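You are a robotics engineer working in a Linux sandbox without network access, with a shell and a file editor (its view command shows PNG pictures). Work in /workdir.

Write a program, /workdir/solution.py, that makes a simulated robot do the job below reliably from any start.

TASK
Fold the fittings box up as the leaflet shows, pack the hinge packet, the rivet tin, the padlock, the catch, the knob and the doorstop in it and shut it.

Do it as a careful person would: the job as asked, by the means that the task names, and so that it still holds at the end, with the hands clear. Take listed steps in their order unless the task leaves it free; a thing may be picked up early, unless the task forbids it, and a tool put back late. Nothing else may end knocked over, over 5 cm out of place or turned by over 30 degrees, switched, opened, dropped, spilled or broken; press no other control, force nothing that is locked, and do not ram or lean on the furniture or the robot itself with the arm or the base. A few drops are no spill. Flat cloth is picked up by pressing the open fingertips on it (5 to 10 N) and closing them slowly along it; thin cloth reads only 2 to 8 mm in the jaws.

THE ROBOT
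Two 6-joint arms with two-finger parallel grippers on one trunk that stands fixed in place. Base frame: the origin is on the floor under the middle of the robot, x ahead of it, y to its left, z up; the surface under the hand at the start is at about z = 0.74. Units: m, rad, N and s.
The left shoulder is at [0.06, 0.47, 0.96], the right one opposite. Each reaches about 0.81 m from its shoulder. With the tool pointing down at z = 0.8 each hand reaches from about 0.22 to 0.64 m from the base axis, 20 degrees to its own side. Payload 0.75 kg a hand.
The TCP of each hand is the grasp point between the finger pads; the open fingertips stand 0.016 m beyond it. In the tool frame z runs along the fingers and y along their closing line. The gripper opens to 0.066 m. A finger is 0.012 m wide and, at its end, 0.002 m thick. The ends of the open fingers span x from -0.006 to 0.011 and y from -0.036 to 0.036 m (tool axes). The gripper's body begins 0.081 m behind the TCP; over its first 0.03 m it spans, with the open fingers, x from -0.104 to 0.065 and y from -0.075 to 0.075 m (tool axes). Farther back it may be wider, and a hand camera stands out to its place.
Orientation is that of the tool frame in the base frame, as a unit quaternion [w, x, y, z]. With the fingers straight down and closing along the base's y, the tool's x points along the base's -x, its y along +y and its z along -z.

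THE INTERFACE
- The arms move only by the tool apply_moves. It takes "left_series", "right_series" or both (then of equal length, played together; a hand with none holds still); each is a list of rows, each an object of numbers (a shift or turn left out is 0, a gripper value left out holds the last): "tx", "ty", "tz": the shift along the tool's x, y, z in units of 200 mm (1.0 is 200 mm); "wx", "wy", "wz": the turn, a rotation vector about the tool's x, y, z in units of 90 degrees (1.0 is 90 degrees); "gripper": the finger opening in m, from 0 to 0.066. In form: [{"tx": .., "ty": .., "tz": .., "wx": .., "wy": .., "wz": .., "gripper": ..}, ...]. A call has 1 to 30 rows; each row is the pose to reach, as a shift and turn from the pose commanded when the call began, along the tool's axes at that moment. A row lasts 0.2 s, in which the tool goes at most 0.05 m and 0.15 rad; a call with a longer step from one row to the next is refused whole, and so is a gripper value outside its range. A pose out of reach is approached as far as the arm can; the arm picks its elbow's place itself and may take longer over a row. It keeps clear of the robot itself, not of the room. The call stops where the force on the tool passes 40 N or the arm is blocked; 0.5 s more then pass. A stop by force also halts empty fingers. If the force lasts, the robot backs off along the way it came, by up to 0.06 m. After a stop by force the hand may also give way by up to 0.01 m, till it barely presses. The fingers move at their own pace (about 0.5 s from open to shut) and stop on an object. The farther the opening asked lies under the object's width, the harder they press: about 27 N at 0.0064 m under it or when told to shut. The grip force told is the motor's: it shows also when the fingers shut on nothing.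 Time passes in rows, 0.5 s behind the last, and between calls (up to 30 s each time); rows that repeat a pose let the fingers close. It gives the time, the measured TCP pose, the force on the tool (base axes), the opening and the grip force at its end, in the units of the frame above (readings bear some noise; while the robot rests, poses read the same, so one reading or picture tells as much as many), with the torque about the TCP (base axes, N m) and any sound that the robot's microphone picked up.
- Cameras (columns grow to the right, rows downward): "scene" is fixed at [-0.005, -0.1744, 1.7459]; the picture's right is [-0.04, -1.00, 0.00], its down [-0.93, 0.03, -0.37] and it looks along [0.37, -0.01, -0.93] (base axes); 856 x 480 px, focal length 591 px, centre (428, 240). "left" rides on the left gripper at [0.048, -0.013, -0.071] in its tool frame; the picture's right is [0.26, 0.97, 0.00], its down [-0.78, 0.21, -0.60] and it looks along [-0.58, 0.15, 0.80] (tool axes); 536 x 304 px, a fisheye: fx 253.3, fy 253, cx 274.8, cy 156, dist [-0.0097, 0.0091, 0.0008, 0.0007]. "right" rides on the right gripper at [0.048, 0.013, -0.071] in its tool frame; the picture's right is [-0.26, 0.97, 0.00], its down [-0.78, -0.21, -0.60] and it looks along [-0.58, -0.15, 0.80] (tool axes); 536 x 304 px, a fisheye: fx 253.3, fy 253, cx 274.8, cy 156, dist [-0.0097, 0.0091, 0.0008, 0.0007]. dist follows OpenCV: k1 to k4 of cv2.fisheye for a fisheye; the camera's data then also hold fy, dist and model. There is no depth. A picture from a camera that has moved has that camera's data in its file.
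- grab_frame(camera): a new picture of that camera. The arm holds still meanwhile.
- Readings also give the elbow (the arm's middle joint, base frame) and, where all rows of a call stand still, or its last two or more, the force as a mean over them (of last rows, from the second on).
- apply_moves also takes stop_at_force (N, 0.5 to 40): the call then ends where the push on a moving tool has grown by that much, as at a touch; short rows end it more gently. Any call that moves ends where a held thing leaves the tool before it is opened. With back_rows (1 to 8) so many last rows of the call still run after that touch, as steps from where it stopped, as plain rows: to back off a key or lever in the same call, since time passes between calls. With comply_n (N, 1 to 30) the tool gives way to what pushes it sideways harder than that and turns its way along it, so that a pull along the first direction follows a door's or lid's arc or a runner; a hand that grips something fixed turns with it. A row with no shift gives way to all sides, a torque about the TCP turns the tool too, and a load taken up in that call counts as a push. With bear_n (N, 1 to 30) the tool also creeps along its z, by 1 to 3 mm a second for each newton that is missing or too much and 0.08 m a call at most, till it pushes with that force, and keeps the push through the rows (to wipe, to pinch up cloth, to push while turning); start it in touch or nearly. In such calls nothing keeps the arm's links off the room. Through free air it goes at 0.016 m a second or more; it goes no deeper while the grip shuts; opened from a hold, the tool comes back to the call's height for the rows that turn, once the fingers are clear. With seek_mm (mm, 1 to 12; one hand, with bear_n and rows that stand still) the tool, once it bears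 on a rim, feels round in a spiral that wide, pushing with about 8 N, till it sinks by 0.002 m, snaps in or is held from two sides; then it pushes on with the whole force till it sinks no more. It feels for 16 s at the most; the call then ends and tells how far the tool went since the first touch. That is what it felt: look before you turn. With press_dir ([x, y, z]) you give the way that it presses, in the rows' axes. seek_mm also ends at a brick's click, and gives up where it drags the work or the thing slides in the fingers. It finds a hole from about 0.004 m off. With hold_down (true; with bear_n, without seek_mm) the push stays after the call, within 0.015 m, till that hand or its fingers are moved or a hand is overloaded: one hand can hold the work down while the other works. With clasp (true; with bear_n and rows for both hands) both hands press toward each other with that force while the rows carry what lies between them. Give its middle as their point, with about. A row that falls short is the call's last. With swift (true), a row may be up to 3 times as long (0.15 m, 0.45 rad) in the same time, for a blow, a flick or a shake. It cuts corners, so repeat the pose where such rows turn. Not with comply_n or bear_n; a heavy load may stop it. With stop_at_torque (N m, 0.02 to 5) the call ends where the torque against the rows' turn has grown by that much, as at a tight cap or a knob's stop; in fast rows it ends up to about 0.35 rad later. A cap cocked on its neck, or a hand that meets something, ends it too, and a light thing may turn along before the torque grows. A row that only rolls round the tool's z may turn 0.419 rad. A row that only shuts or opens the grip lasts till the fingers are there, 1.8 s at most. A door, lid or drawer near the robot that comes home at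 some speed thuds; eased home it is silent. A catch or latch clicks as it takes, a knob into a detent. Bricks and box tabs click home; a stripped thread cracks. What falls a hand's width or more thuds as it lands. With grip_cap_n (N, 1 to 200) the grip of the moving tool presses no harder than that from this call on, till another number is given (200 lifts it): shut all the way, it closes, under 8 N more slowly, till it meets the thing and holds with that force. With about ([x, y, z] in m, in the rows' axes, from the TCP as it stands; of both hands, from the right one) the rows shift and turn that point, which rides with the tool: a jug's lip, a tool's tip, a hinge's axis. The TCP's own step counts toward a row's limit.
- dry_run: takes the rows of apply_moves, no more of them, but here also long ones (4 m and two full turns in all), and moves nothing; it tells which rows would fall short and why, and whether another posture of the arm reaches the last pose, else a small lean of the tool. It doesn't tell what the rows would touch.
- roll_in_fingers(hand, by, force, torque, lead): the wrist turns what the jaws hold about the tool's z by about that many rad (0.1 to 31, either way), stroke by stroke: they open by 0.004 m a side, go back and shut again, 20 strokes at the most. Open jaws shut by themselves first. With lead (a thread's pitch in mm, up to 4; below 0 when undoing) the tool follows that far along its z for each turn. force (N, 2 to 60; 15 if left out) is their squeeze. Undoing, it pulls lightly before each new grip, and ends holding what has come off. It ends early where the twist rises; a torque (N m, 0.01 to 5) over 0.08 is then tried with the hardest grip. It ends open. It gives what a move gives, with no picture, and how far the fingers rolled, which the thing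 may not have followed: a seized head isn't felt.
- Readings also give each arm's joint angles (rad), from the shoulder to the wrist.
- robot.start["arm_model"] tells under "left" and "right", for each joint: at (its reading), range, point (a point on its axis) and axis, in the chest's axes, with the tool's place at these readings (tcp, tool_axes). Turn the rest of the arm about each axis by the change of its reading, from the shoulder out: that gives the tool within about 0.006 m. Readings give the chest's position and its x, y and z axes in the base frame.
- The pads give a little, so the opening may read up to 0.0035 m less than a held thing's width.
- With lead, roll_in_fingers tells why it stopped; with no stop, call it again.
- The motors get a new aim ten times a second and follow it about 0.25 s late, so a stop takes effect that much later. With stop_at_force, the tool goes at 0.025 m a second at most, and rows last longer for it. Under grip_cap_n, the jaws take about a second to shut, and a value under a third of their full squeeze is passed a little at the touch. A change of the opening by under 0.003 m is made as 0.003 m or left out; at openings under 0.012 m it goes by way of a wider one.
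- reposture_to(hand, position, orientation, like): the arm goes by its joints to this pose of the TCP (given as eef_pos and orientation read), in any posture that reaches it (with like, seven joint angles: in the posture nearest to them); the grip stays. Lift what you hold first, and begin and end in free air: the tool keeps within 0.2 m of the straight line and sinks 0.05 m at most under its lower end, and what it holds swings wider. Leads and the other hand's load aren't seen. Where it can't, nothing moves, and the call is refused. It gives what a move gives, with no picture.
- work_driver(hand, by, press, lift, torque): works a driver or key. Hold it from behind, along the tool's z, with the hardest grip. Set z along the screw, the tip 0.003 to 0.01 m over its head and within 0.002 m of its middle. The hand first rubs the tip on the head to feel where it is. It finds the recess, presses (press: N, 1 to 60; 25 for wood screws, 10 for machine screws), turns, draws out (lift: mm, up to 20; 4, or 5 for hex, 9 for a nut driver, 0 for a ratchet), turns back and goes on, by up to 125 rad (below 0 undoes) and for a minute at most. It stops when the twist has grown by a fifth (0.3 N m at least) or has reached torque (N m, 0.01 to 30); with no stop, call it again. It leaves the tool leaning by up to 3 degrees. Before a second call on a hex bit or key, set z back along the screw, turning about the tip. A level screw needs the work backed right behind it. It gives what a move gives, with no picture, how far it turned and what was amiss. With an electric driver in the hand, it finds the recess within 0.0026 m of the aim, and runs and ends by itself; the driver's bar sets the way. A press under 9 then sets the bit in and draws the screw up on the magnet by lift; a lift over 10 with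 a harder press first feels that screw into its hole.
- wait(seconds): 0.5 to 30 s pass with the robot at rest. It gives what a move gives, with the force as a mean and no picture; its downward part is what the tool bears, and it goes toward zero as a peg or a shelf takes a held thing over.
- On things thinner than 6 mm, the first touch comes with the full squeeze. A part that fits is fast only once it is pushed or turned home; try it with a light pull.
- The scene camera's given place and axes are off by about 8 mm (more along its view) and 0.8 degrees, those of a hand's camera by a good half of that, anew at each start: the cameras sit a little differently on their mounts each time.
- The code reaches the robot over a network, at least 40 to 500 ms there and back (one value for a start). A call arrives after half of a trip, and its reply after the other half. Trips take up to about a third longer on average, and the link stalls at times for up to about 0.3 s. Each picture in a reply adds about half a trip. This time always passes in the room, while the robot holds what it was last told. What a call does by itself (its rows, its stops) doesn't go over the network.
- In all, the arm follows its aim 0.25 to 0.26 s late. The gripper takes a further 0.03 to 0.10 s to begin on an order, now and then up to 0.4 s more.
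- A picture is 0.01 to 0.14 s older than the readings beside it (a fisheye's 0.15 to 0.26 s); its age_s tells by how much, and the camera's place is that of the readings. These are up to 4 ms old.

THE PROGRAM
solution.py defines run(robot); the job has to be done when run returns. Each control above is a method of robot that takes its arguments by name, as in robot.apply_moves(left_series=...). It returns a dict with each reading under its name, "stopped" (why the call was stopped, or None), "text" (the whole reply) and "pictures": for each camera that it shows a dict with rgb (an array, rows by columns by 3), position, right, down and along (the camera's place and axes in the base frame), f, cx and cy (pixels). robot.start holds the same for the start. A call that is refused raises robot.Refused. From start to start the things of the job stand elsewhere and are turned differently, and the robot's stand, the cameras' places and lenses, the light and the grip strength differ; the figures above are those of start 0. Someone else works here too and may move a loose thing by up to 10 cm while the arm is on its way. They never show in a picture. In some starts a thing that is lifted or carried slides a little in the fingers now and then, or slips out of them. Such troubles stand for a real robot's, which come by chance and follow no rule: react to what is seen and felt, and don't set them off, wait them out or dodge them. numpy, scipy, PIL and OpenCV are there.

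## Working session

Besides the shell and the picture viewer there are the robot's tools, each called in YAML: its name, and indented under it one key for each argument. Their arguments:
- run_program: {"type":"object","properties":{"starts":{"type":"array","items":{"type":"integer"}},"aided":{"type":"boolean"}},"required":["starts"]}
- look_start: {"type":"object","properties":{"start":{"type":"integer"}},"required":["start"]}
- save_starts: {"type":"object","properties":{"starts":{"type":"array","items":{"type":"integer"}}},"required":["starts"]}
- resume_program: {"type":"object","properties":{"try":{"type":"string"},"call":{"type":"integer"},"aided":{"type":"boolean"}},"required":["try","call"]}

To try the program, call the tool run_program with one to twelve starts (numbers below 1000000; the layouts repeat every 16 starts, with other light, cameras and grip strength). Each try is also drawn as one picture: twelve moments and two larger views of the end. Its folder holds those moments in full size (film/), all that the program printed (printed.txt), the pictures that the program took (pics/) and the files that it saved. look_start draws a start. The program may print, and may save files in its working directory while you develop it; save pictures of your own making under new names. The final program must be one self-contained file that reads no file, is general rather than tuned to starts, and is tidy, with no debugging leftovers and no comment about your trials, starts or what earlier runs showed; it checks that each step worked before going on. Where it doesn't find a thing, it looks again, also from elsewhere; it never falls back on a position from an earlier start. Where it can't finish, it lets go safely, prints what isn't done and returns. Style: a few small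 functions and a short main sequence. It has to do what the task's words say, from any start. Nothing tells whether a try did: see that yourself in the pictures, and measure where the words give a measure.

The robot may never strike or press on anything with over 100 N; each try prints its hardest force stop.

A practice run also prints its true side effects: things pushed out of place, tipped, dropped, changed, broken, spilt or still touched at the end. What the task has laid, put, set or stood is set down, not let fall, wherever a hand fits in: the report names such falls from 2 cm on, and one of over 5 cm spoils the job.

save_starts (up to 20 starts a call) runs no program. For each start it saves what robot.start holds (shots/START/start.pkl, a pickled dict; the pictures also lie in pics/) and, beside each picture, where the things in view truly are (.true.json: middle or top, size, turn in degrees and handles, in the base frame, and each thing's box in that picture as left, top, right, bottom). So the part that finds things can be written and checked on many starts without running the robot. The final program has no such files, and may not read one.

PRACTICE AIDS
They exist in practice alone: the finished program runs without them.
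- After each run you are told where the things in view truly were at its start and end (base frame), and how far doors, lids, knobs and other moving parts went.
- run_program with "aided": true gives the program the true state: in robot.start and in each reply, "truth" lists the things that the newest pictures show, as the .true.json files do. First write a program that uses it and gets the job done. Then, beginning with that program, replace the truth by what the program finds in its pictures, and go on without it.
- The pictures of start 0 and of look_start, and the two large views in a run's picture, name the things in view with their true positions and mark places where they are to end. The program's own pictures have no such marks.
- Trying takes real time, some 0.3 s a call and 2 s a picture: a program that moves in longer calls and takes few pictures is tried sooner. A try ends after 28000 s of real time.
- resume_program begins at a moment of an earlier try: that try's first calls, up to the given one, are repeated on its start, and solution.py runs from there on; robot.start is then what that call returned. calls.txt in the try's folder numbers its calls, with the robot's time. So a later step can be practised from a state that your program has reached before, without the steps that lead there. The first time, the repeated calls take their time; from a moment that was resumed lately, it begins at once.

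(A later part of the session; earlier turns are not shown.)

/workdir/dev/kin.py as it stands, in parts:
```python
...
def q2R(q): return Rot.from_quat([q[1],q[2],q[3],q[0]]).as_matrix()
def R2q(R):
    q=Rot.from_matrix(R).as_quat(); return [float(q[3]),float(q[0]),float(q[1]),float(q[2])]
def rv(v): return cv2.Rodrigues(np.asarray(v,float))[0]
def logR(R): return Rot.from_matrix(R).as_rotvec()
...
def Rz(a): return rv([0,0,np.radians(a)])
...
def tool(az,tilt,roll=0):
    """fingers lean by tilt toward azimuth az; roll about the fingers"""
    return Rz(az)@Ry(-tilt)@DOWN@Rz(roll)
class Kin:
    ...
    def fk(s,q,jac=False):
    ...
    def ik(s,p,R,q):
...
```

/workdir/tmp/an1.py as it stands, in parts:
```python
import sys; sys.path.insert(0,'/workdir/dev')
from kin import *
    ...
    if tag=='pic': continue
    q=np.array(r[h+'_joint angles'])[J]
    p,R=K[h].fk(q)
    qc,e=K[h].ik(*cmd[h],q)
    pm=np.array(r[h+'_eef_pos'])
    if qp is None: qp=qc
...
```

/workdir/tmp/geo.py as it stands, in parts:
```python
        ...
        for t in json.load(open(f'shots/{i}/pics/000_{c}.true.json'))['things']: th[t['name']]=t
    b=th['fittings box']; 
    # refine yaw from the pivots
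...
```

View /workdir/tmp/a.png

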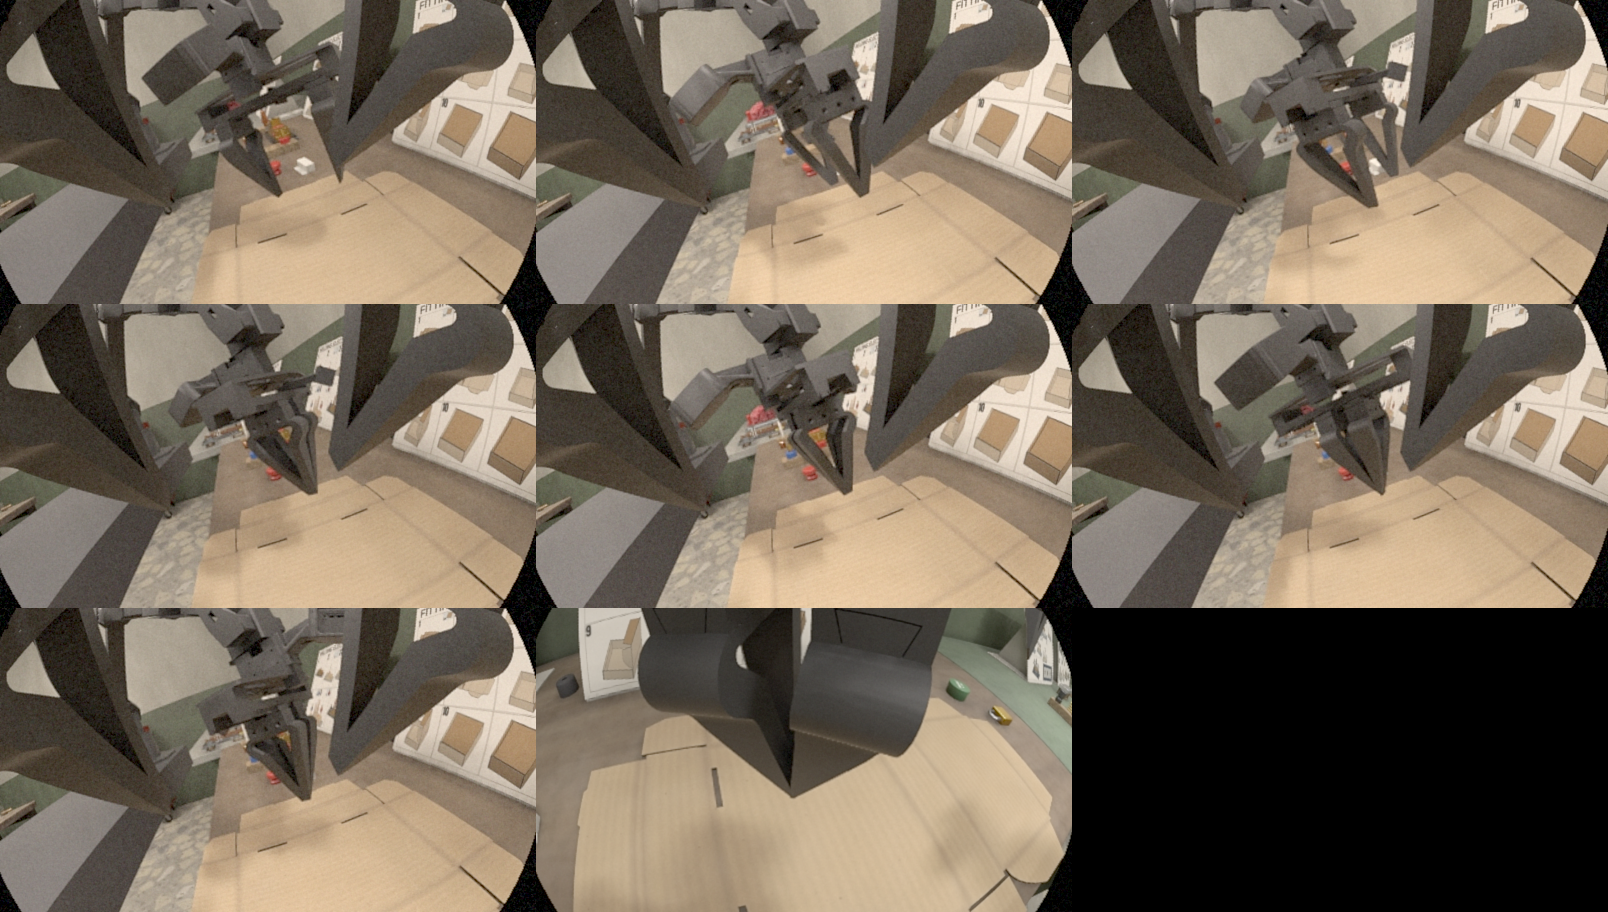

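```bash
cd /workdir; cat > dev/ctl.py <<'EOF'
from kin import *
import pickle
TIP=np.array([0,0,0.016])
FRIC=np.array([4,12,9,6,5,6])*1e-3
def A(*v): return np.array(v,float)
class Arm:
    def __init__(s,name,start):
        s.name=name; s.kin=Kin(start['arm_model'][name],np.array([0,0,0.96]))
        s.read(start); s.cmd=(s.p.copy(),s.R.copy()); s.qd=s.q.copy(); s.qc=s.q.copy(); s.dir=np.zeros(6); s.bias=np.zeros(6); s.grip=s.width
        s.aim=(s.tip,s.R)
    def read(s,r):
        s.q=np.array(r[s.name+'_joint angles'])[J]; s.p=np.array(r[s.name+'_eef_pos']); s.R=q2R(r[s.name+'_orientation'])
        s.width=r[s.name+'_grip_width']; s.tip=s.p+s.R@TIP; s.F=np.array(r[s.name+'_wrist_force'])
    def sag(s,q):
        p,R,Jm,P=s.kin.fk(q,True)
        return -Jm[2]*A(0,0.034,0.021,0,0,0)
    def step(s,tip,R):
        q,e=s.kin.ik(tip-R@TIP,R,s.qd)
        if e>1e-3: print('IK FAIL',s.name,np.round(tip,3),round(e,4),np.round(q,2))
        s.dir=np.clip(s.dir+(q-s.qd)/0.003,-1,1); s.qd=q
        s.qc=q-s.sag(q)+FRIC*s.dir+s.bias
        return s.kin.fk(s.qc)
class Bot:
    def __init__(s,robot):
        s.r=robot; s.last=robot.start; s.log=[]; s.truth={}
        s.arm={h:Arm(h,robot.start) for h in('left','right')}; s.L=s.arm['left']; s.R=s.arm['right']; s.take(robot.start,'start')
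    def take(s,r,tag):
        if 'time_s' in r:
            s.last=r
            for a in s.arm.values(): a.read(r)
        for t in r.get('truth',[]): s.truth[t['name'].replace('fittings box ','')]=t
        s.log.append(dict(tag=tag,t=s.last['time_s'],truth=dict(s.truth),**{h:dict(q=a.q,qd=a.qd,qc=a.qc,dir=a.dir,p=a.p,R=a.R,F=a.F,w=a.width) for h,a in s.arm.items()}))
        for l in r['text'].split('\n'):
            if not l.startswith(('left_','right_','chest','time_s','left joints','right joints','taken')): print('   !!',l[:300])
        return r
    def rep(s,h,tip,R,like=None):
        a=s.arm[h]; tip=np.array(tip,float); p=tip-R@TIP
        kw={} if like is None else dict(like=[float(x) for x in np.insert(like,2,0)])
        s.take(s.r.reposture_to(hand=h,position=list(map(float,p)),orientation=R2q(R),**kw),'rep')
        a.cmd=(p,R); a.qd=a.q.copy(); a.aim=(tip,R); a.bias=np.zeros(6); a.dir=np.zeros(6)
    def move(s,paths,step=0.025,turn=0.11,hold=0,**kw):
        """paths: {hand:[(tip,R[,grip]),...]} of equal length"""
        n=max(len(p) for p in paths.values()); seq={h:[] for h in paths}
        for k in range(n):
            m=1; seg={}
            for h,path in paths.items():
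                a=s.arm[h]; w=path[min(k,len(path)-1)]; p0,R0=a.aim
                seg[h]=(p0,R0,np.array(w[0],float)-p0,logR(R0.T@w[1]))
                m=max(m,int(np.ceil(np.linalg.norm(seg[h][2])/step)),int(np.ceil(np.linalg.norm(seg[h][3])/turn)))
                a.aim=(np.array(w[0],float),w[1])
                if len(w)>2: a.grip=w[2]
            for h,(p0,R0,d,w) in seg.items():
                for i in range(1,m+1): seq[h].append(s.arm[h].step(p0+d*i/m,R0@rv(w*i/m))+(s.arm[h].grip,))
        for h in seq: seq[h]+=seq[h][-1:]*hold
        return s.play(seq,**kw)
    def play(s,seq,tag='move',**kw):
        n=len(next(iter(seq.values())))
        for k in range(0,n,30):
            args={}
            for h,poses in seq.items():
                p0,R0=s.arm[h].cmd; rows=[]
                for p,R,g in poses[k:k+30]:
                    v=np.r_[R0.T@(p-p0)/0.2,logR(R0.T@R)/(np.pi/2),g]
                    rows.append(dict(zip(('tx','ty','tz','wx','wy','wz','gripper'),map(float,v))))
                args[h+'_series']=rows; s.arm[h].cmd=(p,R)
            r=s.take(s.r.apply_moves(**args,**kw),tag)
        return r
    def settle(s,hands,tol=0.001,n=3):
        for i in range(n):
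            seq={}
            for h in hands:
                a=s.arm[h]; e=a.qd-a.q
                if np.linalg.norm(a.tip-a.aim[0])<tol: continue
                d=np.where(abs(e)>0.0015,np.sign(e),a.dir)
                a.bias=a.bias+np.where(abs(e)>0.0015,e*np.where(d*a.dir>0.5,1,0.5),0); a.dir=d
                seq[h]=[a.step(*a.aim)+(a.grip,)]
            if not seq: break
            s.play(seq,tag='settle')
    def pic(s,c):
        r=s.take(s.r.grab_frame(camera=c),'pic'); return r['pictures'][c]
    def wait(s,t=0.5): return s.take(s.r.wait(seconds=t),'wait')
    def save(s): pickle.dump((s.r.start['arm_model'],s.log),open('log.pkl','wb'))
    def boxframe(s):
        b=s.truth['fittings box']; c=np.array(b['centre']); c[2]=0.74
        return c,Rz(b['yaw']-180)
    def show(s,tag,names=(),hands=('left','right')):
        c,B=s.boxframe(); b=s.truth['fittings box']
        o=f"{tag:10s} t={s.last['time_s']:.0f} box {b['centre']} {b['yaw']} tilt {b['tilt']} |"
        for h in hands:
            a=s.arm[h]; o+=f" {h[0]} {np.round(1000*B.T@(a.tip-c),1)} e{np.round(1000*B.T@(a.tip-a.aim[0])).astype(int)}"
        print(o,' '.join(f"{n}={s.truth[n]['now']:.0f}" for n in names if n in s.truth))
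EOF
cat > solution.py <<'EOF'
import sys; sys.path.insert(0,'/workdir/dev')
from ctl import *
def run(robot):
    b=Bot(robot)
    b.rep('left',[0.38,0.3,0.95],tool(-40,10)); b.rep('right',[0.35,-0.3,0.95],tool(40,10))
    b.pic('scene')
    c,B=b.boxframe()
    W=lambda u,v,z: c+B@A(u,v,z)/1000
    RL=tool(-55,30); RR=tool(20,25,90)
    N=['right side','right front ear','right back ear']
    b.move({'left':[(W(0,30,60),RL,0)],'right':[(W(-165,-20,60),RR,0)]}); b.show('above',N)
    b.settle(['left','right']); b.show('settled',N)
    b.move({'left':[(W(0,30,15),RL)],'right':[(W(-165,-20,15),RR)]},step=0.01); b.show('low',N)
    for z in (8,2,-4,-10):
        b.move({'left':[(W(0,30,z),RL)],'right':[(W(-165,-20,max(z,-4)),RR)]},step=0.005); b.show(f'z{z}',N); print(b.L.F,b.R.F)
    b.pic('right'); b.pic('scene')
    for u in (-155,-148,-142,-136):
        b.move({'right':[(W(u,-20,-3),RR)]},step=0.003); b.show(f'u{u}',N)
    b.pic('right')
    for u,z in ((-136,3),(-135,8),(-133,14),(-130,20)):
        b.move({'right':[(W(u,-20,z),RR)]},step=0.003); b.show(f'z{z}',N)
    b.pic('right'); b.pic('scene')
    for u,z in ((-120,25),(-110,32),(-100,35)):
        b.move({'right':[(W(u,-20,z),RR)]},step=0.005); b.show(f'u{u}',N)
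    for u,z in ((-100,35),(-90,35),(-80,32),(-70,25)):
        b.move({'right':[(W(u,-20,z),RR)]},step=0.005); b.show(f'u{u}',N)
        b.move({'right':[(W(-140,-20,35),RR)]},step=0.01); b.show(f' back',N)
    b.wait(5); b.show('wait',N)
    b.pic('right'); b.pic('left'); b.pic('scene')
    b.save()
EOF
```

```text
(no output)
```

run_program:
  starts: [15]
  aided: true

```text
start 15: the program crashed; ended at 8 s after 5 calls; force stops 0; side effects: none; picture: runs/004_start15/film.png
truly, at the start (base frame, m): fittings box middle [0.391, 0.016, 0.741], turned 178.0 degrees; hinge packet middle [0.687, -0.311, 0.75], turned -86.0 degrees; fittings box inside top [0.391, 0.014, 0.743], turned 178.0 degrees; rivet tin middle [0.525, -0.289, 0.75], turned -31.0 degrees; padlock middle [0.457, -0.334, 0.748], turned 78.0 degrees; catch middle [0.437, 0.267, 0.748], turned 96.0 degrees; knob middle [0.385, 0.297, 0.752], turned -76.0 degrees; doorstop middle [0.666, 0.284, 0.751], turned -121.0 degrees; fittings box front wall middle [0.395, 0.115, 0.741], turned to -0.0 degrees (shut 90.0, open 0.0); fittings box wall top middle [0.396, 0.144, 0.741], turned to -0.0 degrees (shut 90.0, open 0.0); fittings box right front ear middle [0.273, 0.12, 0.741], turned to -0.0 degrees (shut 90.0, open 0.0); fittings box inner wall middle [0.397, 0.172, 0.741], turned to -0.0 degrees (shut 90.0, open 0.0); die spring middle [0.326, -0.882, 0.762], turned -90.0 degrees; fittings box right side middle [0.269, 0.02, 0.741], turned to 0.0 degrees (shut 90.0, open 0.0); die spring middle [0.406, -0.882, 0.762], turned -90.0 degrees; fittings box left front ear middle [0.517, 0.111, 0.741], turned to -0.0 degrees (shut 90.0, open 0.0)
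truly, at the end (base frame, m): fittings box middle [0.391, 0.016, 0.741], turned 178.0 degrees; hinge packet middle [0.687, -0.311, 0.75], turned -86.0 degrees; fittings box inside top [0.391, 0.014, 0.743], turned 178.0 degrees; rivet tin middle [0.525, -0.289, 0.75], turned -31.0 degrees; padlock middle [0.457, -0.334, 0.748], turned 78.0 degrees; catch middle [0.437, 0.267, 0.748], turned 96.0 degrees; knob middle [0.385, 0.297, 0.752], turned -76.0 degrees; doorstop middle [0.666, 0.284, 0.751], turned -121.0 degrees; fittings box front wall middle [0.395, 0.115, 0.741], turned to -0.0 degrees (shut 90.0, open 0.0); fittings box right back ear middle [0.265, -0.079, 0.741], turned to 0.0 degrees (shut 90.0, open 0.0); fittings box wall top middle [0.396, 0.144, 0.741], turned to -0.0 degrees (shut 90.0, open 0.0); fittings box right side middle [0.269, 0.02, 0.741], turned to 0.0 degrees (shut 90.0, open 0.0); fittings box inner wall middle [0.397, 0.172, 0.741], turned to -0.0 degrees (shut 90.0, open 0.0); fittings box right front ear middle [0.273, 0.12, 0.741], turned to -0.0 degrees (shut 90.0, open 0.0); fittings box left front ear middle [0.517, 0.111, 0.741], turned to -0.0 degrees (shut 90.0, open 0.0); fittings box left side middle [0.513, 0.011, 0.741], turned to 0.0 degrees (shut 90.0, open 0.0)
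truly, parts that move: fittings box front wall turns from 90 (shut) to 0 (open) degrees: -0 at the start, -0 to -0 on the way, -0 at the end; fittings box wall top turns from 90 (shut) to 0 (open) degrees: -0 at the start, -0 to -0 on the way, -0 at the end; fittings box right front ear turns from 90 (shut) to 0 (open) degrees: -0 at the start, -0 to -0 on the way, -0 at the end; fittings box inner wall turns from 90 (shut) to 0 (open) degrees: -0 at the start, -0 to -0 on the way, -0 at the end; fittings box right side turns from 90 (shut) to 0 (open) degrees: 0 at the start, 0 to 0 on the way, 0 at the end; fittings box left front ear turns from 90 (shut) to 0 (open) degrees: -0 at the start, -0 to -0 on the way, -0 at the end; fittings box lid flap turns from 90 (shut) to 0 (open) degrees: 0 at the start, 0 to 0 on the way, 0 at the end; fittings box lid turns from 90 (shut) to 0 (open) degrees: 0 at the start, 0 to 0 on the way, 0 at the end
   !! right hand out of reach, approached as far as the arm can: row 17 (row 17: the arm would meet the robot's body; short by 0.021 m and 0.105 rad)
above      t=8 box [0.391, 0.016, 0.741] 178.0 tilt 0 | l [-2.2 42.6 68.6] e[-2 13  9] r [-151.9  -52.6   76.9] e[ 13 -33  17] right side=0 right front ear=-0 right back ear=0
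Traceback (most recent call last):
  File "solution.py", line 12, in run
    b.settle(['left','right']); b.show('settled',N)
    ~~~~~~~~^^^^^^^^^^^^^^^^^^
  File "/workdir/dev/ctl.py", line 78, in settle
    s.play(seq,tag='settle')
    ~~~~~~^^^^^^^^^^^^^^^^^^
  File "/workdir/dev/ctl.py", line 66, in play
    r=s.take(s.r.apply_moves(**args,**kw),tag)
             ~~~~~~~~~~~~~~~^^^^^^^^^^^^^
Refused: row 1 steps farther than a row can; nothing moved
```

```bash
cd /workdir; cat > tmp/tri.py <<'EOF'
import json,numpy as np
def ray(s,x,y):
    c=json.load(open(f'shots/{s}/pics/000_scene.json'))
    d=np.array(c['along'])+np.array(c['right'])*(x-c['cx'])/c['f']+np.array(c['down'])*(y-c['cy'])/c['f']
    return np.array(c['position']),d/np.linalg.norm(d)
def tri(L):
    Aa=np.zeros((3,3));b=np.zeros(3)
    for s,x,y in L:
        p,d=ray(s,x,y); M=np.eye(3)-np.outer(d,d); Aa+=M;b+=M@p
    X=np.linalg.solve(Aa,b)
    return np.round(X,3),[round(float(np.linalg.norm(np.cross(X-ray(*l)[0],ray(*l)[1]))),3) for l in L]
def pl(s,x,y,z=0.74):
    p,d=ray(s,x,y); return np.round(p+d*(z-p[2])/d[2],3)
print('front right corner',tri([(1,1541-856,333),(9,1555-856,197),(5,1654-856,246),(11,1513-856,597-480),(13,1493-856,68),(6,652,680-480)]))
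print('back right',tri([(3,1646-856,780-480),(6,812,825-480),(9,1707-856,406),(13,1657-856,154),(11,1699-856,686-480)]))
print('back left',tri([(2,33,688-480),(4,76,257),(10,143,560-480),(7,863-856,696-480)]))
# leaflet bottom corners
for s,a,b in [(0,(300,128),(507,120)),(1,(1111-856,156),(1303-856,139)),(2,(419,606-480),(541,690-480)),(3,(1133-856,681-480),(1268-856,581-480)),(4,(456,135),(585,215)),(5,(1235-856,178),(1401-856,135)),(6,(249,767-480),(398,655-480)),(9,(1120-856,173),(1311-856,97)),(10,(525,635-480),(588,789-480)),(11,(1121-856,796-480),(1239-856,652-480)),(12,(418,116),(577,250)),(13,(1153-856,227),(1254-856,102)),(14,(378,610-480),(620,686-480)),(15,(1079-856,672-480),(1283-856,681-480))]:
    t=json.load(open(f'shots/{s}/pics/000_scene.true.json'))['things'][0]
    print(s,pl(s,*a),pl(s,*b),t['centre'],t['yaw'])
for s,a,b in [(0,(60,318),(626,305)),(15,(1000-856,853-480),(1415-856,865-480)),(10,(375,600-480),(442,950-480)),(14,(200,822-480),(713,949-480)),(8,(48,255),(658,352)),(5,(1000-856,405),(1548-856,251)),(6,(400,833-480),(594,692-480))]:
    print('table',s,pl(s,*a),pl(s,*b))
EOF
python3 tmp/tri.py; pip list 2>/dev/null | head -40
```

```text
front right corner (array([ 0.171, -0.584,  0.869]), [0.01, 0.017, 0.012, 0.006, 0.008, 0.025])
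back right (array([-0.236, -0.581,  0.873]), [0.004, 0.021, 0.023, 0.007, 0.011])
back left (array([-0.193,  0.543,  0.924]), [0.008, 0.01, 0.018, 0.02])
0 [0.638 0.056 0.74 ] [ 0.642 -0.355  0.74 ] [0.391, -0.166, 0.741] 159.0
1 [0.663 0.195 0.74 ] [ 0.666 -0.228  0.74 ] [0.39, 0.049, 0.741] 178.0
2 [0.589 0.129 0.74 ] [ 0.635 -0.268  0.74 ] [0.434, -0.006, 0.741] 171.0
3 [0.608 0.232 0.74 ] [ 0.638 -0.193  0.74 ] [0.431, 0.046, 0.741] 175.0
4 [0.61 0.07 0.74] [ 0.635 -0.354  0.74 ] [0.459, -0.005, 0.741] -172.0
5 [0.632 0.199 0.74 ] [ 0.64  -0.228  0.74 ] [0.464, -0.002, 0.741] -176.0
6 [0.615 0.136 0.74 ] [ 0.596 -0.282  0.74 ] [0.421, -0.152, 0.741] 150.0
9 [0.655 0.083 0.74 ] [ 0.614 -0.338  0.74 ] [0.443, -0.047, 0.741] -176.0
10 [0.651 0.204 0.74 ] [ 0.65  -0.216  0.74 ] [0.48, 0.035, 0.741] 170.0
11 [0.643 0.246 0.74 ] [ 0.653 -0.185  0.74 ] [0.389, -0.011, 0.741] 161.0
12 [0.614 0.218 0.74 ] [ 0.646 -0.2    0.74 ] [0.399, 0.006, 0.741] 169.0
13 [0.639 0.191 0.74 ] [ 0.635 -0.234  0.74 ] [0.465, 0.047, 0.741] 154.0
14 [0.584 0.294 0.74 ] [ 0.561 -0.129  0.74 ] [0.395, 0.195, 0.741] 176.0
15 [0.611 0.235 0.74 ] [ 0.612 -0.192  0.74 ] [0.391, 0.016, 0.741] 178.0
table 0 [0.269 0.456 0.74 ] [ 0.257 -0.531  0.74 ]
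table 15 [0.231 0.307 0.74 ] [ 0.248 -0.451  0.74 ]
table 10 [0.298 0.414 0.74 ] [ 0.242 -0.441  0.74 ]
table 14 [0.166 0.461 0.74 ] [ 0.194 -0.344  0.74 ]
table 8 [0.197 0.795 0.74 ] [ 0.197 -0.508  0.74 ]
table 5 [0.248 0.789 0.74 ] [ 0.26  -0.448  0.74 ]
table 6 [ 0.285 -0.012  0.74 ] [ 0.227 -0.549  0.74 ]
```

```bash
cd /workdir; sed -i 's/RL=tool(-55,30); RR=tool(20,25,90)/RL=tool(-55,30); RR=tool(90,20,0)/' solution.py
python3 - <<'EOF'
s=open('/workdir/dev/ctl.py').read()
s=s.replace("""            r=s.take(s.r.apply_moves(**args,**kw),tag)
""","""            r=s.take(s.r.apply_moves(**args,**kw),tag)
            if r['stopped'] or 'out of reach' in r['text']: s.save(); raise RuntimeError('stopped')
""")
open('/workdir/dev/ctl.py','w').write(s)
EOF
```

```text
(no output)
```

run_program:
  starts: [5]
  aided: true

```text
start 5: the program crashed; ended at 15 s after 11 calls; force stops 1, the hardest at 40 N; side effects: order box is still touched; picture: runs/005_start5/film.png
truly, at the start (base frame, m): fittings box middle [0.464, -0.002, 0.741], turned -176.0 degrees; hinge packet middle [0.381, -0.353, 0.75], turned -104.0 degrees; fittings box inside top [0.465, -0.004, 0.743], turned -176.0 degrees; rivet tin middle [0.305, -0.367, 0.75], turned -108.0 degrees; padlock middle [0.607, -0.329, 0.748], turned 4.0 degrees; catch middle [0.686, 0.251, 0.748], turned 113.0 degrees; knob middle [0.532, 0.274, 0.752], turned -39.0 degrees; doorstop middle [0.324, 0.209, 0.751], turned 148.0 degrees; water tube middle [0.363, 0.735, 0.783], turned -90.0 degrees; electrode cap middle [0.351, 0.645, 0.752], turned -90.0 degrees; flat hinge middle [0.331, 0.935, 0.759], turned -90.0 degrees; fittings box right lid wing middle [0.367, -0.207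, 0.741], turned to 0.0 degrees (shut 90.0, open 0.0); fittings box right back ear middle [0.349, -0.11, 0.741], turned to 0.0 degrees (shut 90.0, open 0.0); fittings box right side middle [0.343, -0.011, 0.741], turned to 0.0 degrees (shut 90.0, open 0.0); fittings box lid middle [0.478, -0.196, 0.741], turned to 0.0 degrees (shut 90.0, open 0.0); fittings box back wall middle [0.471, -0.102, 0.741], turned to -0.0 degrees (shut 90.0, open 0.0)
truly, at the end (base frame, m): fittings box middle [0.466, -0.004, 0.741], turned -176.0 degrees; hinge packet middle [0.381, -0.353, 0.75], turned -104.0 degrees; fittings box inside top [0.466, -0.006, 0.743], turned -176.0 degrees; rivet tin middle [0.305, -0.367, 0.75], turned -108.0 degrees; padlock middle [0.607, -0.329, 0.748], turned 4.0 degrees; catch middle [0.686, 0.251, 0.748], turned 113.0 degrees; knob middle [0.532, 0.274, 0.752], turned -39.0 degrees; doorstop middle [0.324, 0.209, 0.751], turned 148.0 degrees; fittings box right side middle [0.344, -0.012, 0.742], turned to 0.0 degrees (shut 90.0, open 0.0); fittings box front wall middle [0.46, 0.095, 0.742], turned to 0.0 degrees (shut 90.0, open 0.0); fittings box right back ear middle [0.351, -0.111, 0.742], turned to 0.0 degrees (shut 90.0, open 0.0); fittings box wall top middle [0.458, 0.124, 0.742], turned to -0.0 degrees (shut 90.0, open 0.0); fittings box inner wall middle [0.456, 0.152, 0.742], turned to -0.0 degrees (shut 90.0, open 0.0); fittings box left side middle [0.588, 0.004, 0.742], turned to 0.0 degrees (shut 90.0, open 0.0); fittings box back wall middle [0.473, -0.104, 0.741], turned to 0.0 degrees (shut 90.0, open 0.0); fittings box right front ear middle [0.338, 0.088, 0.742], turned to 0.0 degrees (shut 90.0, open 0.0)
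truly, parts that move: fittings box right lid wing turns from 90 (shut) to 0 (open) degrees: 0 at the start, 0 to 0 on the way, 0 at the end; fittings box right back ear turns from 90 (shut) to 0 (open) degrees: 0 at the start, 0 to 0 on the way, 0 at the end; fittings box right side turns from 90 (shut) to 0 (open) degrees: 0 at the start, 0 to 0 on the way, 0 at the end; fittings box lid turns from 90 (shut) to 0 (open) degrees: 0 at the start, 0 to 0 on the way, 0 at the end; fittings box back wall turns from 90 (shut) to 0 (open) degrees: -0 at the start, -0 to -0 on the way, 0 at the end; fittings box inner wall turns from 90 (shut) to 0 (open) degrees: -0 at the start, -0 to -0 on the way, -0 at the end; fittings box wall top turns from 90 (shut) to 0 (open) degrees: -0 at the start, -0 to -0 on the way, -0 at the end; fittings box right front ear turns from 90 (shut) to 0 (open) degrees: -0 at the start, -0 to -0 on the way, 0 at the end
above      t=7 box [0.464, -0.002, 0.741] -176.0 tilt 0 | l [-2.9 28.8 61.4] e[-3 -1  1] r [-166.2  -19.1   59. ] e[-1  1 -1] right side=0 right front ear=-0 right back ear=0
settled    t=10 box [0.464, -0.002, 0.741] -176.0 tilt 0 | l [-1.8 29.9 58.1] e[-2  0 -2] r [-165.   -19.7   59.4] e[ 0  0 -1] right side=0 right front ear=-0 right back ear=0
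low        t=11 box [0.464, -0.002, 0.741] -176.0 tilt 0 | l [-2.  29.8 15.1] e[-2  0  0] r [-166.6  -20.    15.8] e[-2  0  1] right side=0 right front ear=-0 right back ear=0
z8         t=12 box [0.464, -0.002, 0.741] -176.0 tilt 0 | l [-0.4 27.6  9.2] e[ 0 -2  1] r [-167.3  -21.1    7. ] e[-2 -1 -1] right side=0 right front ear=-0 right back ear=0
[-9.5  8.4  5.1] [-2.4 -3.3  5.2]
z2         t=13 box [0.464, -0.002, 0.741] -176.0 tilt 0 | l [-0.2 26.9  5.3] e[ 0 -3  3] r [-167.6  -21.5    5.7] e[-3 -2  4] right side=0 right front ear=-0 right back ear=0
[-8.9  9.3  5.7] [ -7.7 -13.7  18.6]
   !! stops so far: 1, the hardest at 40 N
   !! stopped in row 2 (right hand): the force on the tool passed its limit at 40 N (the readings are from after the stop); the commanded pose is now the measured one
Traceback (most recent call last):
  File "solution.py", line 15, in run
    b.move({'left':[(W(0,30,z),RL)],'right':[(W(-165,-20,max(z,-4)),RR)]},step=0.005); b.show(f'z{z}',N); print(b.L.F,b.R.F)
    ~~~~~~^^^^^^^^^^^^^^^^^^^^^^^^^^^^^^^^^^^^^^^^^^^^^^^^^^^^^^^^^^^^^^^^^^^^^^^^^^^
  File "/workdir/dev/ctl.py", line 55, in move
    return s.play(seq,**kw)
           ~~~~~~^^^^^^^^^^
  File "/workdir/dev/ctl.py", line 67, in play
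    if r['stopped'] or 'out of reach' in r['text']: s.save(); raise RuntimeError('stopped')
                                                              ^^^^^^^^^^^^^^^^^^^^^^^^^^^^^
RuntimeError: stopped
```

```bash
cd /workdir; cat > tmp/an2.py <<'EOF'
import sys; sys.path.insert(0,'/workdir/dev')
from kin import *
import pickle
am,log=pickle.load(open('runs/003_start15/log.pkl','rb'))
K={h:Kin(am[h],np.array([0,0,0.96])) for h in am}
E=[];T=[];G=[]
for h in('left','right'):
  for tag,cmd,r in log[2:]:
    if tag=='pic': continue
    if r['time_s']>36: break
    q=np.array(r[h+'_joint angles'])[J]
    p,R,Jm,P=K[h].fk(q,True)
    qc,e=K[h].ik(*cmd[h],q)
    tau=Jm.T@np.r_[r[h+'_wrist_force'],r[h+'_moment']]
    E.append(q-qc);T.append(tau);G.append(-Jm[2])
E=np.array(E);T=np.array(T);G=np.array(G)
for j in range(6):
    X=np.c_[T[:,j],G[:,j],np.ones(len(E))] if j in(1,2,3,4) else np.c_[T[:,j],np.ones(len(E))]
    c=np.linalg.lstsq(X,E[:,j],rcond=None)[0]
    print(j,'kp',1/c[0],'coef',np.round(c*1000,1),'res',np.std(E[:,j]-X@c)*1000,'tau range',np.round(np.percentile(T[:,j],[5,95]),2))
am,log=pickle.load(open('runs/005_start5/log.pkl','rb'))
for l in log[4:]:
    for h in('right',):
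        a=l[h]; print(l['tag'],np.round(a['q'],2),np.round((a['q']-a['qc'])*1000).astype(int),np.round((a['q']-a['qd'])*1000).astype(int),np.round(a['dir'],1),a['F'])
EOF
python3 tmp/an2.py
```

```text
0 kp 472.99866072575026 coef [ 2.1 -0.6] res 2.676888892152607 tau range [-0.73  1.01]
1 kp 188.2938677738846 coef [  5.3 -36.   29. ] res 6.747030911735992 tau range [-1.86  2.13]
2 kp 325.88205893591436 coef [  3.1 -18.8  12.6] res 2.9117974990415587 tau range [-2.83  3.22]
3 kp -145.32403958624207 coef [ -6.9 237.4   9.5] res 11.961020449522998 tau range [-0.34  0.19]
4 kp -557.8868265934901 coef [-1.8 27.  -2.1] res 3.7877491278511726 tau range [-1.4  1.5]
5 kp -40.410157931151936 coef [-24.7  -5.6] res 12.741016056516022 tau range [-0.1  0.1]
move [ 0.99  0.52  1.73  0.32  0.62 -0.82] [ 1  6 20 -8 -3 12] [ 5  1  5 -2 -8  6] [ 1.  1. -1.  1. -1. -1.] [-6.  -9.4  2. ]
settle [ 0.98  0.52  1.72  0.33  0.63 -0.83] [ 5  6 20 -5 -9  6] [-2  1  0  3  0 -7] [-1.  1. -1.  1.  1. -1.] [-6.6 -8.5  1.6]
settle [ 0.99  0.52  1.72  0.32  0.63 -0.82] [-1  7 18  0 -9  1] [ 1  2 -2 -6  0  4] [ 1.  1. -1. -1.  1.  1.] [-6.3 -9.1  1.6]
settle [ 0.99  0.52  1.72  0.32  0.63 -0.82] [-1  7 18  0 -9  1] [ 1  2 -2 -6  0  4] [ 1.  1. -1. -1.  1.  1.] [ -5.1 -10.1   1.4]
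move [ 0.99  0.61  1.74  0.39  0.52 -0.9 ] [ 1 -2 10 -4 -5  5] [ 3 -7  9  2 -6 -4] [ 1.  1.  1.  1. -1. -1.] [0.9 1.9 4.3]
move [ 0.99  0.63  1.74  0.4   0.51 -0.91] [ 1  2 12 -6 -3  8] [ 3 -3  9  1 -4  0] [ 1.   1.   0.9  1.  -1.  -1. ] [-2.4 -3.3  5.2]
move [ 0.99  0.64  1.74  0.4   0.51 -0.92] [-1 -9 15 -8  8 12] [  1 -14  10  -2   7   3] [ 1.   1.   0.6  1.  -1.  -1. ] [ -7.7 -13.7  18.6]
move [ 0.98  0.64  1.73  0.41  0.52 -0.93] [ -3 -19  11 -14  32   9] [ -1 -23   2  -8  31   0] [ 1.   1.   0.2  1.  -1.  -1. ] [-6.3 -9.  11.7]
```

```bash
cd /workdir; python3 - <<'EOF'
s=open('/workdir/dev/ctl.py').read()
s=s.replace("""            if r['stopped'] or 'out of reach' in r['text']: s.save(); raise RuntimeError('stopped')
""","""            if 'now the measured one' in r['text']:
                for h in seq: s.arm[h].sync()
                if 'stop_at_force' in kw: return r
            if r['stopped'] or 'out of reach' in r['text']: s.save(); raise RuntimeError('stopped')
""")
s=s.replace("""    def sag(s,q):""","""    def sync(s):
        s.cmd=(s.p.copy(),s.R.copy()); s.qd=s.q.copy(); s.aim=(s.tip,s.R)
    def sag(s,q):""")
s=s.replace("F=a.F,w=a.width","F=a.F,M=s.last[h+'_moment'],w=a.width")
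s=s.replace("    def pic(s,c):","""    def touch(s,h,d=A(0,0,-1),far=0.02,dz=0.002):
        a=s.arm[h]; 
        for i in range(int(far/dz)):
            s.move({h:[(a.aim[0]+d*dz,a.aim[1])]},step=dz/2+1e-6)
            lag=(a.aim[0]-a.tip)@d
            if i==0: lag0=lag; F0=-a.F@d
            print('      touch',h,round(a.tip[2],4),round(lag*1000,1),a.F)
            if lag-lag0>0.0015 and -a.F@d-F0>5: return
    def pic(s,c):""")
open('/workdir/dev/ctl.py','w').write(s)
EOF
cat > solution.py <<'EOF'
import sys; sys.path.insert(0,'/workdir/dev')
from ctl import *
def run(robot):
    b=Bot(robot)
    b.rep('left',[0.38,0.3,0.95],tool(-40,10)); b.rep('right',[0.35,-0.3,0.95],tool(40,10))
    b.pic('scene')
    c,B=b.boxframe()
    W=lambda u,v,z: c+B@A(u,v,z)/1000
    RL=tool(-55,30); RR=tool(90,20,0)
    N=['right side','right front ear','right back ear']
    b.move({'left':[(W(0,30,60),RL,0),(W(0,30,14),RL,0)],'right':[(W(-165,-20,60),RR,0),(W(-165,-20,14),RR,0)]}); b.show('above',N)
    b.touch('left'); b.touch('right'); z0=(b.R.tip[2]-0.74)*1000
    b.pic('right')
    for u in (-155,-150,-146,-142,-138):
        b.move({'right':[(W(u,-20,z0-1),RR)]},step=0.002); b.show(f'u{u}',N); print(b.R.F)
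    b.pic('right')
    for u,z in ((-138,3),(-137,8),(-135,14),(-130,20)):
        b.move({'right':[(W(u,-20,z0+z),RR)]},step=0.003); b.show(f'z{z}',N)
    b.pic('right'); b.pic('scene')
    for u,z in ((-120,25),(-110,32),(-100,35)):
        b.move({'right':[(W(u,-20,z0+z),RR)]},step=0.005); b.show(f'u{u}',N)
    for u,z in ((-100,35),(-90,35),(-80,32),(-70,25)):
        b.move({'right':[(W(u,-20,z0+z),RR)]},step=0.005); b.show(f'u{u}',N)
        b.move({'right':[(W(-140,-20,z0+35),RR)]},step=0.01); b.show(f' back',N)
    b.wait(5); b.show('wait',N)
    b.pic('right'); b.pic('left'); b.pic('scene')
    b.save()
EOF
```

```text
(no output)
```

run_program:
  starts: [5]
  aided: true

```text
start 5: the program ran to its end; ended at 59 s after 45 calls; force stops 0; side effects: order box is still touched; picture: runs/006_start5/film.png
truly, at the start (base frame, m): fittings box middle [0.464, -0.002, 0.741], turned -176.0 degrees; hinge packet middle [0.381, -0.353, 0.75], turned -104.0 degrees; fittings box inside top [0.465, -0.004, 0.743], turned -176.0 degrees; rivet tin middle [0.305, -0.367, 0.75], turned -108.0 degrees; padlock middle [0.607, -0.329, 0.748], turned 4.0 degrees; catch middle [0.686, 0.251, 0.748], turned 113.0 degrees; knob middle [0.532, 0.274, 0.752], turned -39.0 degrees; doorstop middle [0.324, 0.209, 0.751], turned 148.0 degrees; water tube middle [0.363, 0.735, 0.783], turned -90.0 degrees; electrode cap middle [0.351, 0.645, 0.752], turned -90.0 degrees; flat hinge middle [0.331, 0.935, 0.759], turned -90.0 degrees; fittings box right lid wing middle [0.367, -0.207, 0.741], turned to 0.0 degrees (shut 90.0, open 0.0); fittings box right back ear middle [0.349, -0.11, 0.741], turned to 0.0 degrees (shut 90.0, open 0.0); fittings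 box right side middle [0.343, -0.011, 0.741], turned to 0.0 degrees (shut 90.0, open 0.0); fittings box lid middle [0.478, -0.196, 0.741], turned to 0.0 degrees (shut 90.0, open 0.0); fittings box back wall middle [0.471, -0.102, 0.741], turned to -0.0 degrees (shut 90.0, open 0.0)
truly, at the end (base frame, m): fittings box middle [0.469, -0.006, 0.741], turned -176.0 degrees; hinge packet middle [0.381, -0.353, 0.75], turned -104.0 degrees; fittings box inside top [0.469, -0.007, 0.743], turned -176.0 degrees; rivet tin middle [0.305, -0.367, 0.75], turned -108.0 degrees; padlock middle [0.607, -0.329, 0.748], turned 4.0 degrees; catch middle [0.686, 0.251, 0.748], turned 113.0 degrees; knob middle [0.532, 0.274, 0.752], turned -39.0 degrees; doorstop middle [0.324, 0.209, 0.751], turned 148.0 degrees; fittings box right side middle [0.347, -0.015, 0.742], turned to 0.3 degrees (shut 90.0, open 0.0); fittings box front wall middle [0.461, 0.094, 0.742], turned to 0.0 degrees (shut 90.0, open 0.0); fittings box right back ear middle [0.355, -0.114, 0.742], turned to 0.0 degrees (shut 90.0, open 0.0); fittings box wall top middle [0.459, 0.123, 0.742], turned to 0.0 degrees (shut 90.0, open 0.0); fittings box inner wall middle [0.457, 0.151, 0.742], turned to 0.0 degrees (shut 90.0, open 0.0); fittings box left side middle [0.591, 0.004, 0.741], turned to 0.0 degrees (shut 90.0, open 0.0); fittings box right front ear middle [0.34, 0.085, 0.742], turned to 0.0 degrees (shut 90.0, open 0.0); fittings box back wall middle [0.477, -0.105, 0.741], turned to 0.0 degrees (shut 90.0, open 0.0)
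truly, parts that move: fittings box right lid wing turns from 90 (shut) to 0 (open) degrees: 0 at the start, 0 to 0 on the way, 0 at the end; fittings box right back ear turns from 90 (shut) to 0 (open) degrees: 0 at the start, 0 to 0 on the way, 0 at the end; fittings box right side turns from 90 (shut) to 0 (open) degrees: 0 at the start, 0 to 0.3 on the way, 0.3 at the end; fittings box lid turns from 90 (shut) to 0 (open) degrees: 0 at the start, 0 to 0 on the way, 0 at the end; fittings box back wall turns from 90 (shut) to 0 (open) degrees: -0 at the start, -0 to -0 on the way, 0 at the end; fittings box inner wall turns from 90 (shut) to 0 (open) degrees: -0 at the start, -0 to -0 on the way, 0 at the end; fittings box wall top turns from 90 (shut) to 0 (open) degrees: -0 at the start, -0 to -0 on the way, 0 at the end; fittings box right front ear turns from 90 (shut) to 0 (open) degrees: -0 at the start, -0 to -0 on the way, 0 at the end
[-5  0 -5] right side=0 right front ear=0 right back ear=0
z14        t=31 box [0.469, -0.005, 0.741] -176.0 tilt 0 | l [-3.1 27.5  4.4] e[ 2 -6  6] r [-139.8  -18.7   16.5] e[ 0 -2 -3] right side=0 right front ear=0 right back ear=0
z20        t=32 box [0.469, -0.005, 0.741] -176.0 tilt 0 | l [-3.  27.4  4.3] e[ 2 -6  6] r [-135.4  -18.5   22. ] e[-1 -2 -4] right side=0 right front ear=0 right back ear=0
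u-120      t=33 box [0.469, -0.005, 0.741] -176.0 tilt 0 | l [-3.  27.3  4.3] e[ 2 -6  6] r [-124.2  -18.7   30. ] e[ 1 -2 -1] right side=0 right front ear=0 right back ear=0
u-110      t=35 box [0.469, -0.005, 0.741] -176.0 tilt 0 | l [-2.9 27.3  4.3] e[ 2 -6  6] r [-114.5  -18.2   36.2] e[ 0 -2 -1] right side=0 right front ear=0 right back ear=0
u-100      t=36 box [0.469, -0.005, 0.741] -176.0 tilt 0 | l [-2.9 27.3  4.3] e[ 2 -6  6] r [-104.1  -18.8   40.3] e[ 1 -2  0] right side=0 right front ear=0 right back ear=0
u-100      t=37 box [0.469, -0.005, 0.741] -176.0 tilt 0 | l [-2.9 27.2  4.3] e[ 2 -6  6] r [-103.9  -18.7   40.3] e[ 1 -2  0] right side=0 right front ear=0 right back ear=0
 back      t=38 box [0.469, -0.005, 0.741] -176.0 tilt 0 | l [-2.9 27.2  4.3] e[ 2 -6  6] r [-147.6  -16.3   37.4] e[-3  0 -3] right side=0 right front ear=0 right back ear=0
u-90       t=41 box [0.469, -0.005, 0.741] -176.0 tilt 0 | l [-2.8 27.1  4.3] e[ 2 -6  6] r [-93.8 -17.7  40.3] e[ 1 -1  0] right side=0 right front ear=0 right back ear=0
 back      t=42 box [0.469, -0.005, 0.741] -176.0 tilt 0 | l [-2.8 27.1  4.3] e[ 2 -6  6] r [-145.5  -16.1   37.8] e[-1  1 -3] right side=0 right front ear=0 right back ear=0
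u-80       t=46 box [0.469, -0.005, 0.741] -176.0 tilt 0 | l [-2.4 27.   4.4] e[ 2 -6  6] r [-84.  -17.7  37.8] e[ 1 -1  0] right side=0 right front ear=0 right back ear=0
 back      t=48 box [0.469, -0.005, 0.741] -176.0 tilt 0 | l [-2.4 27.   4.4] e[ 2 -6  6] r [-147.9  -16.3   38.4] e[-3  0 -2] right side=0 right front ear=0 right back ear=0
u-70       t=51 box [0.469, -0.005, 0.741] -176.0 tilt 0 | l [-2.3 27.   4.4] e[ 2 -6  6] r [-74.  -18.   30.4] e[ 1 -1  0] right side=0 right front ear=0 right back ear=0
 back      t=53 box [0.469, -0.005, 0.741] -176.0 tilt 0 | l [-2.3 26.9  4.4] e[ 2 -6  6] r [-146.4  -16.1   37.3] e[-2  1 -3] right side=0 right front ear=0 right back ear=0
wait       t=59 box [0.469, -0.006, 0.741] -176.0 tilt 0 | l [-2.3 27.9  4.4] e[ 2 -6  6] r [-146.9  -15.6   37.9] e[-2  0 -3] right side=0 right front ear=0 right back ear=0
```

```bash
cd /workdir; head -32 runs/006_start5/printed.txt | cut -c1-170; cat > dev/mos.py <<'EOF'
import sys,glob,cv2,numpy as np,json
# usage: mos.py run [pattern] [cols] [scale]  -> tmp/a.png ; scene pictures are cropped round the box
run=glob.glob(f'/workdir/runs/{sys.argv[1]}*')[0]
sel=sys.argv[2] if len(sys.argv)>2 else 'all'
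cols=int(sys.argv[3]) if len(sys.argv)>3 else 3
sc=float(sys.argv[4]) if len(sys.argv)>4 else 1
fs=[f for f in sorted(glob.glob(run+'/pics/*.png')) if '/000_' not in f]
if sel in('left','right','scene'): fs=[f for f in fs if sel in f]
elif sel!='all': fs=eval('fs['+sel+']') if ':' in sel else [fs[int(i)] for i in sel.split(',')]
out=[]
for f in fs:
    im=cv2.imread(f); c=json.load(open(f[:-3]+'json'))
    if 'scene' in f:
        P=np.array([0.43,-0.03,0.78])-c['position']; w=P@c['along']
        x,y=c['cx']+c['f']*(P@c['right'])/w,c['cy']+c['f']*(P@c['down'])/w
        k=536/(0.62*c['f']/w); a=np.degrees(np.arctan2(-c['down'][1],-c['right'][1]))
        M=cv2.getRotationMatrix2D((x,y),a,k); M[:,2]+=(268-x,152-y)
        im=cv2.warpAffine(im,M,(536,304),flags=cv2.INTER_CUBIC)
    else: im=cv2.rotate(im,cv2.ROTATE_180)
    im=cv2.resize(im,None,fx=sc,fy=sc,interpolation=cv2.INTER_CUBIC)
    im=(255*(im/255.)**0.8).astype(np.uint8)
    cv2.putText(im,f.split('/')[-1][:-4],(5,18),0,0.6,(0,255,255),2); out.append(im)
while len(out)%cols: out.append(out[0]*0)
cv2.imwrite('/workdir/tmp/a.png',np.vstack([np.hstack(out[i:i+cols]) for i in range(0,len(out),cols)]))
EOF
python3 dev/mos.py 006 1:
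```

```text
above      t=7 box [0.464, -0.002, 0.741] -176.0 tilt 0 | l [-3.5 30.4 14.6] e[-3  0  1] r [-168.1  -22.4   11.5] e[-3 -2 -2] right side=0 right front ear=-0 right back e
      touch left 0.7522 0.2 [-8.7  8.   4.6]
      touch left 0.7516 1.6 [-5.1  5.5  5.2]
      touch left 0.7484 0.4 [-8.2  8.7  4.7]
      touch left 0.7478 1.8 [-9.6  8.6  5.5]
      touch left 0.7455 1.5 [-8.3  8.6  5. ]
      touch left 0.7444 2.4 [-6.8  6.8  4.8]
      touch left 0.7443 4.3 [-9.1  6.9  8.3]
      touch left 0.7443 6.3 [-10.4  10.   10.2]
      touch right 0.7491 -2.9 [-2.5 -4.6  5.1]
      touch right 0.7476 -2.4 [-1.9 -4.   5. ]
      touch right 0.7458 -2.2 [-2.5 -4.1  5.6]
      touch right 0.7457 -0.3 [-3.  -6.   9.5]
      touch right 0.7456 1.6 [-5.  -8.4 13.7]
u-155      t=22 box [0.466, -0.005, 0.741] -176.0 tilt 0 | l [-1.2 28.   4.3] e[ 1 -5  6] r [-164.2  -14.3    5.8] e[-7  3  1] right side=0 right front ear=0 right back e
[-10.8 -11.9  10.7]
u-150      t=24 box [0.467, -0.005, 0.741] -176.0 tilt 0 | l [-2.1 27.9  4.3] e[ 1 -5  6] r [-161.1  -12.9    5.7] e[-8  4  1] right side=0 right front ear=0 right back e
[-11.4 -10.2   8.3]
u-146      t=25 box [0.467, -0.005, 0.741] -176.0 tilt 0 | l [-2.  27.8  4.4] e[ 1 -5  6] r [-157.8  -12.4    5.6] e[-9  4  1] right side=0 right front ear=0 right back e
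[-12.  -10.5   9.3]
u-142      t=26 box [0.467, -0.005, 0.741] -176.0 tilt 0 | l [-1.9 27.7  4.4] e[ 1 -6  6] r [-154.   -11.8    5.6] e[-9  5  1] right side=0 right front ear=0 right back e
[-10.1 -10.2   8.2]
u-138      t=27 box [0.467, -0.005, 0.741] -176.0 tilt 0 | l [-1.7 27.4  4.4] e[ 1 -6  6] r [-150.3  -11.4    5.7] e[-10   5   1] right side=0 right front ear=0 right bac
[-12.1 -10.2   8.7]
z3         t=28 box [0.468, -0.005, 0.741] -176.0 tilt 0 | l [-2.3 27.4  4.5] e[ 1 -6  6] r [-146.4  -15.     6. ] e[-5  2 -3] right side=0 right front ear=0 right back e
z8         t=30 box [0.468, -0.005, 0.741] -176.0 tilt 0 | l [-2.1 27.4  4.4] e[ 2 -6  6] r [-145.9  -16.9    8.8] e[-5  0 -5] right side=0 right front ear=0 right back e
z14        t=31 box [0.469, -0.005, 0.741] -176.0 tilt 0 | l [-3.1 27.5  4.4] e[ 2 -6  6] r [-139.8  -18.7   16.5] e[ 0 -2 -3] right side=0 right front ear=0 right back e
z20        t=32 box [0.469, -0.005, 0.741] -176.0 tilt 0 | l [-3.  27.4  4.3] e[ 2 -6  6] r [-135.4  -18.5   22. ] e[-1 -2 -4] right side=0 right front ear=0 right back e
u-120      t=33 box [0.469, -0.005, 0.741] -176.0 tilt 0 | l [-3.  27.3  4.3] e[ 2 -6  6] r [-124.2  -18.7   30. ] e[ 1 -2 -1] right side=0 right front ear=0 right back e
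u-110      t=35 box [0.469, -0.005, 0.741] -176.0 tilt 0 | l [-2.9 27.3  4.3] e[ 2 -6  6] r [-114.5  -18.2   36.2] e[ 0 -2 -1] right side=0 right front ear=0 right back e
u-100      t=36 box [0.469, -0.005, 0.741] -176.0 tilt 0 | l [-2.9 27.3  4.3] e[ 2 -6  6] r [-104.1  -18.8   40.3] e[ 1 -2  0] right side=0 right front ear=0 right back e
u-100      t=37 box [0.469, -0.005, 0.741] -176.0 tilt 0 | l [-2.9 27.2  4.3] e[ 2 -6  6] r [-103.9  -18.7   40.3] e[ 1 -2  0] right side=0 right front ear=0 right back e
```

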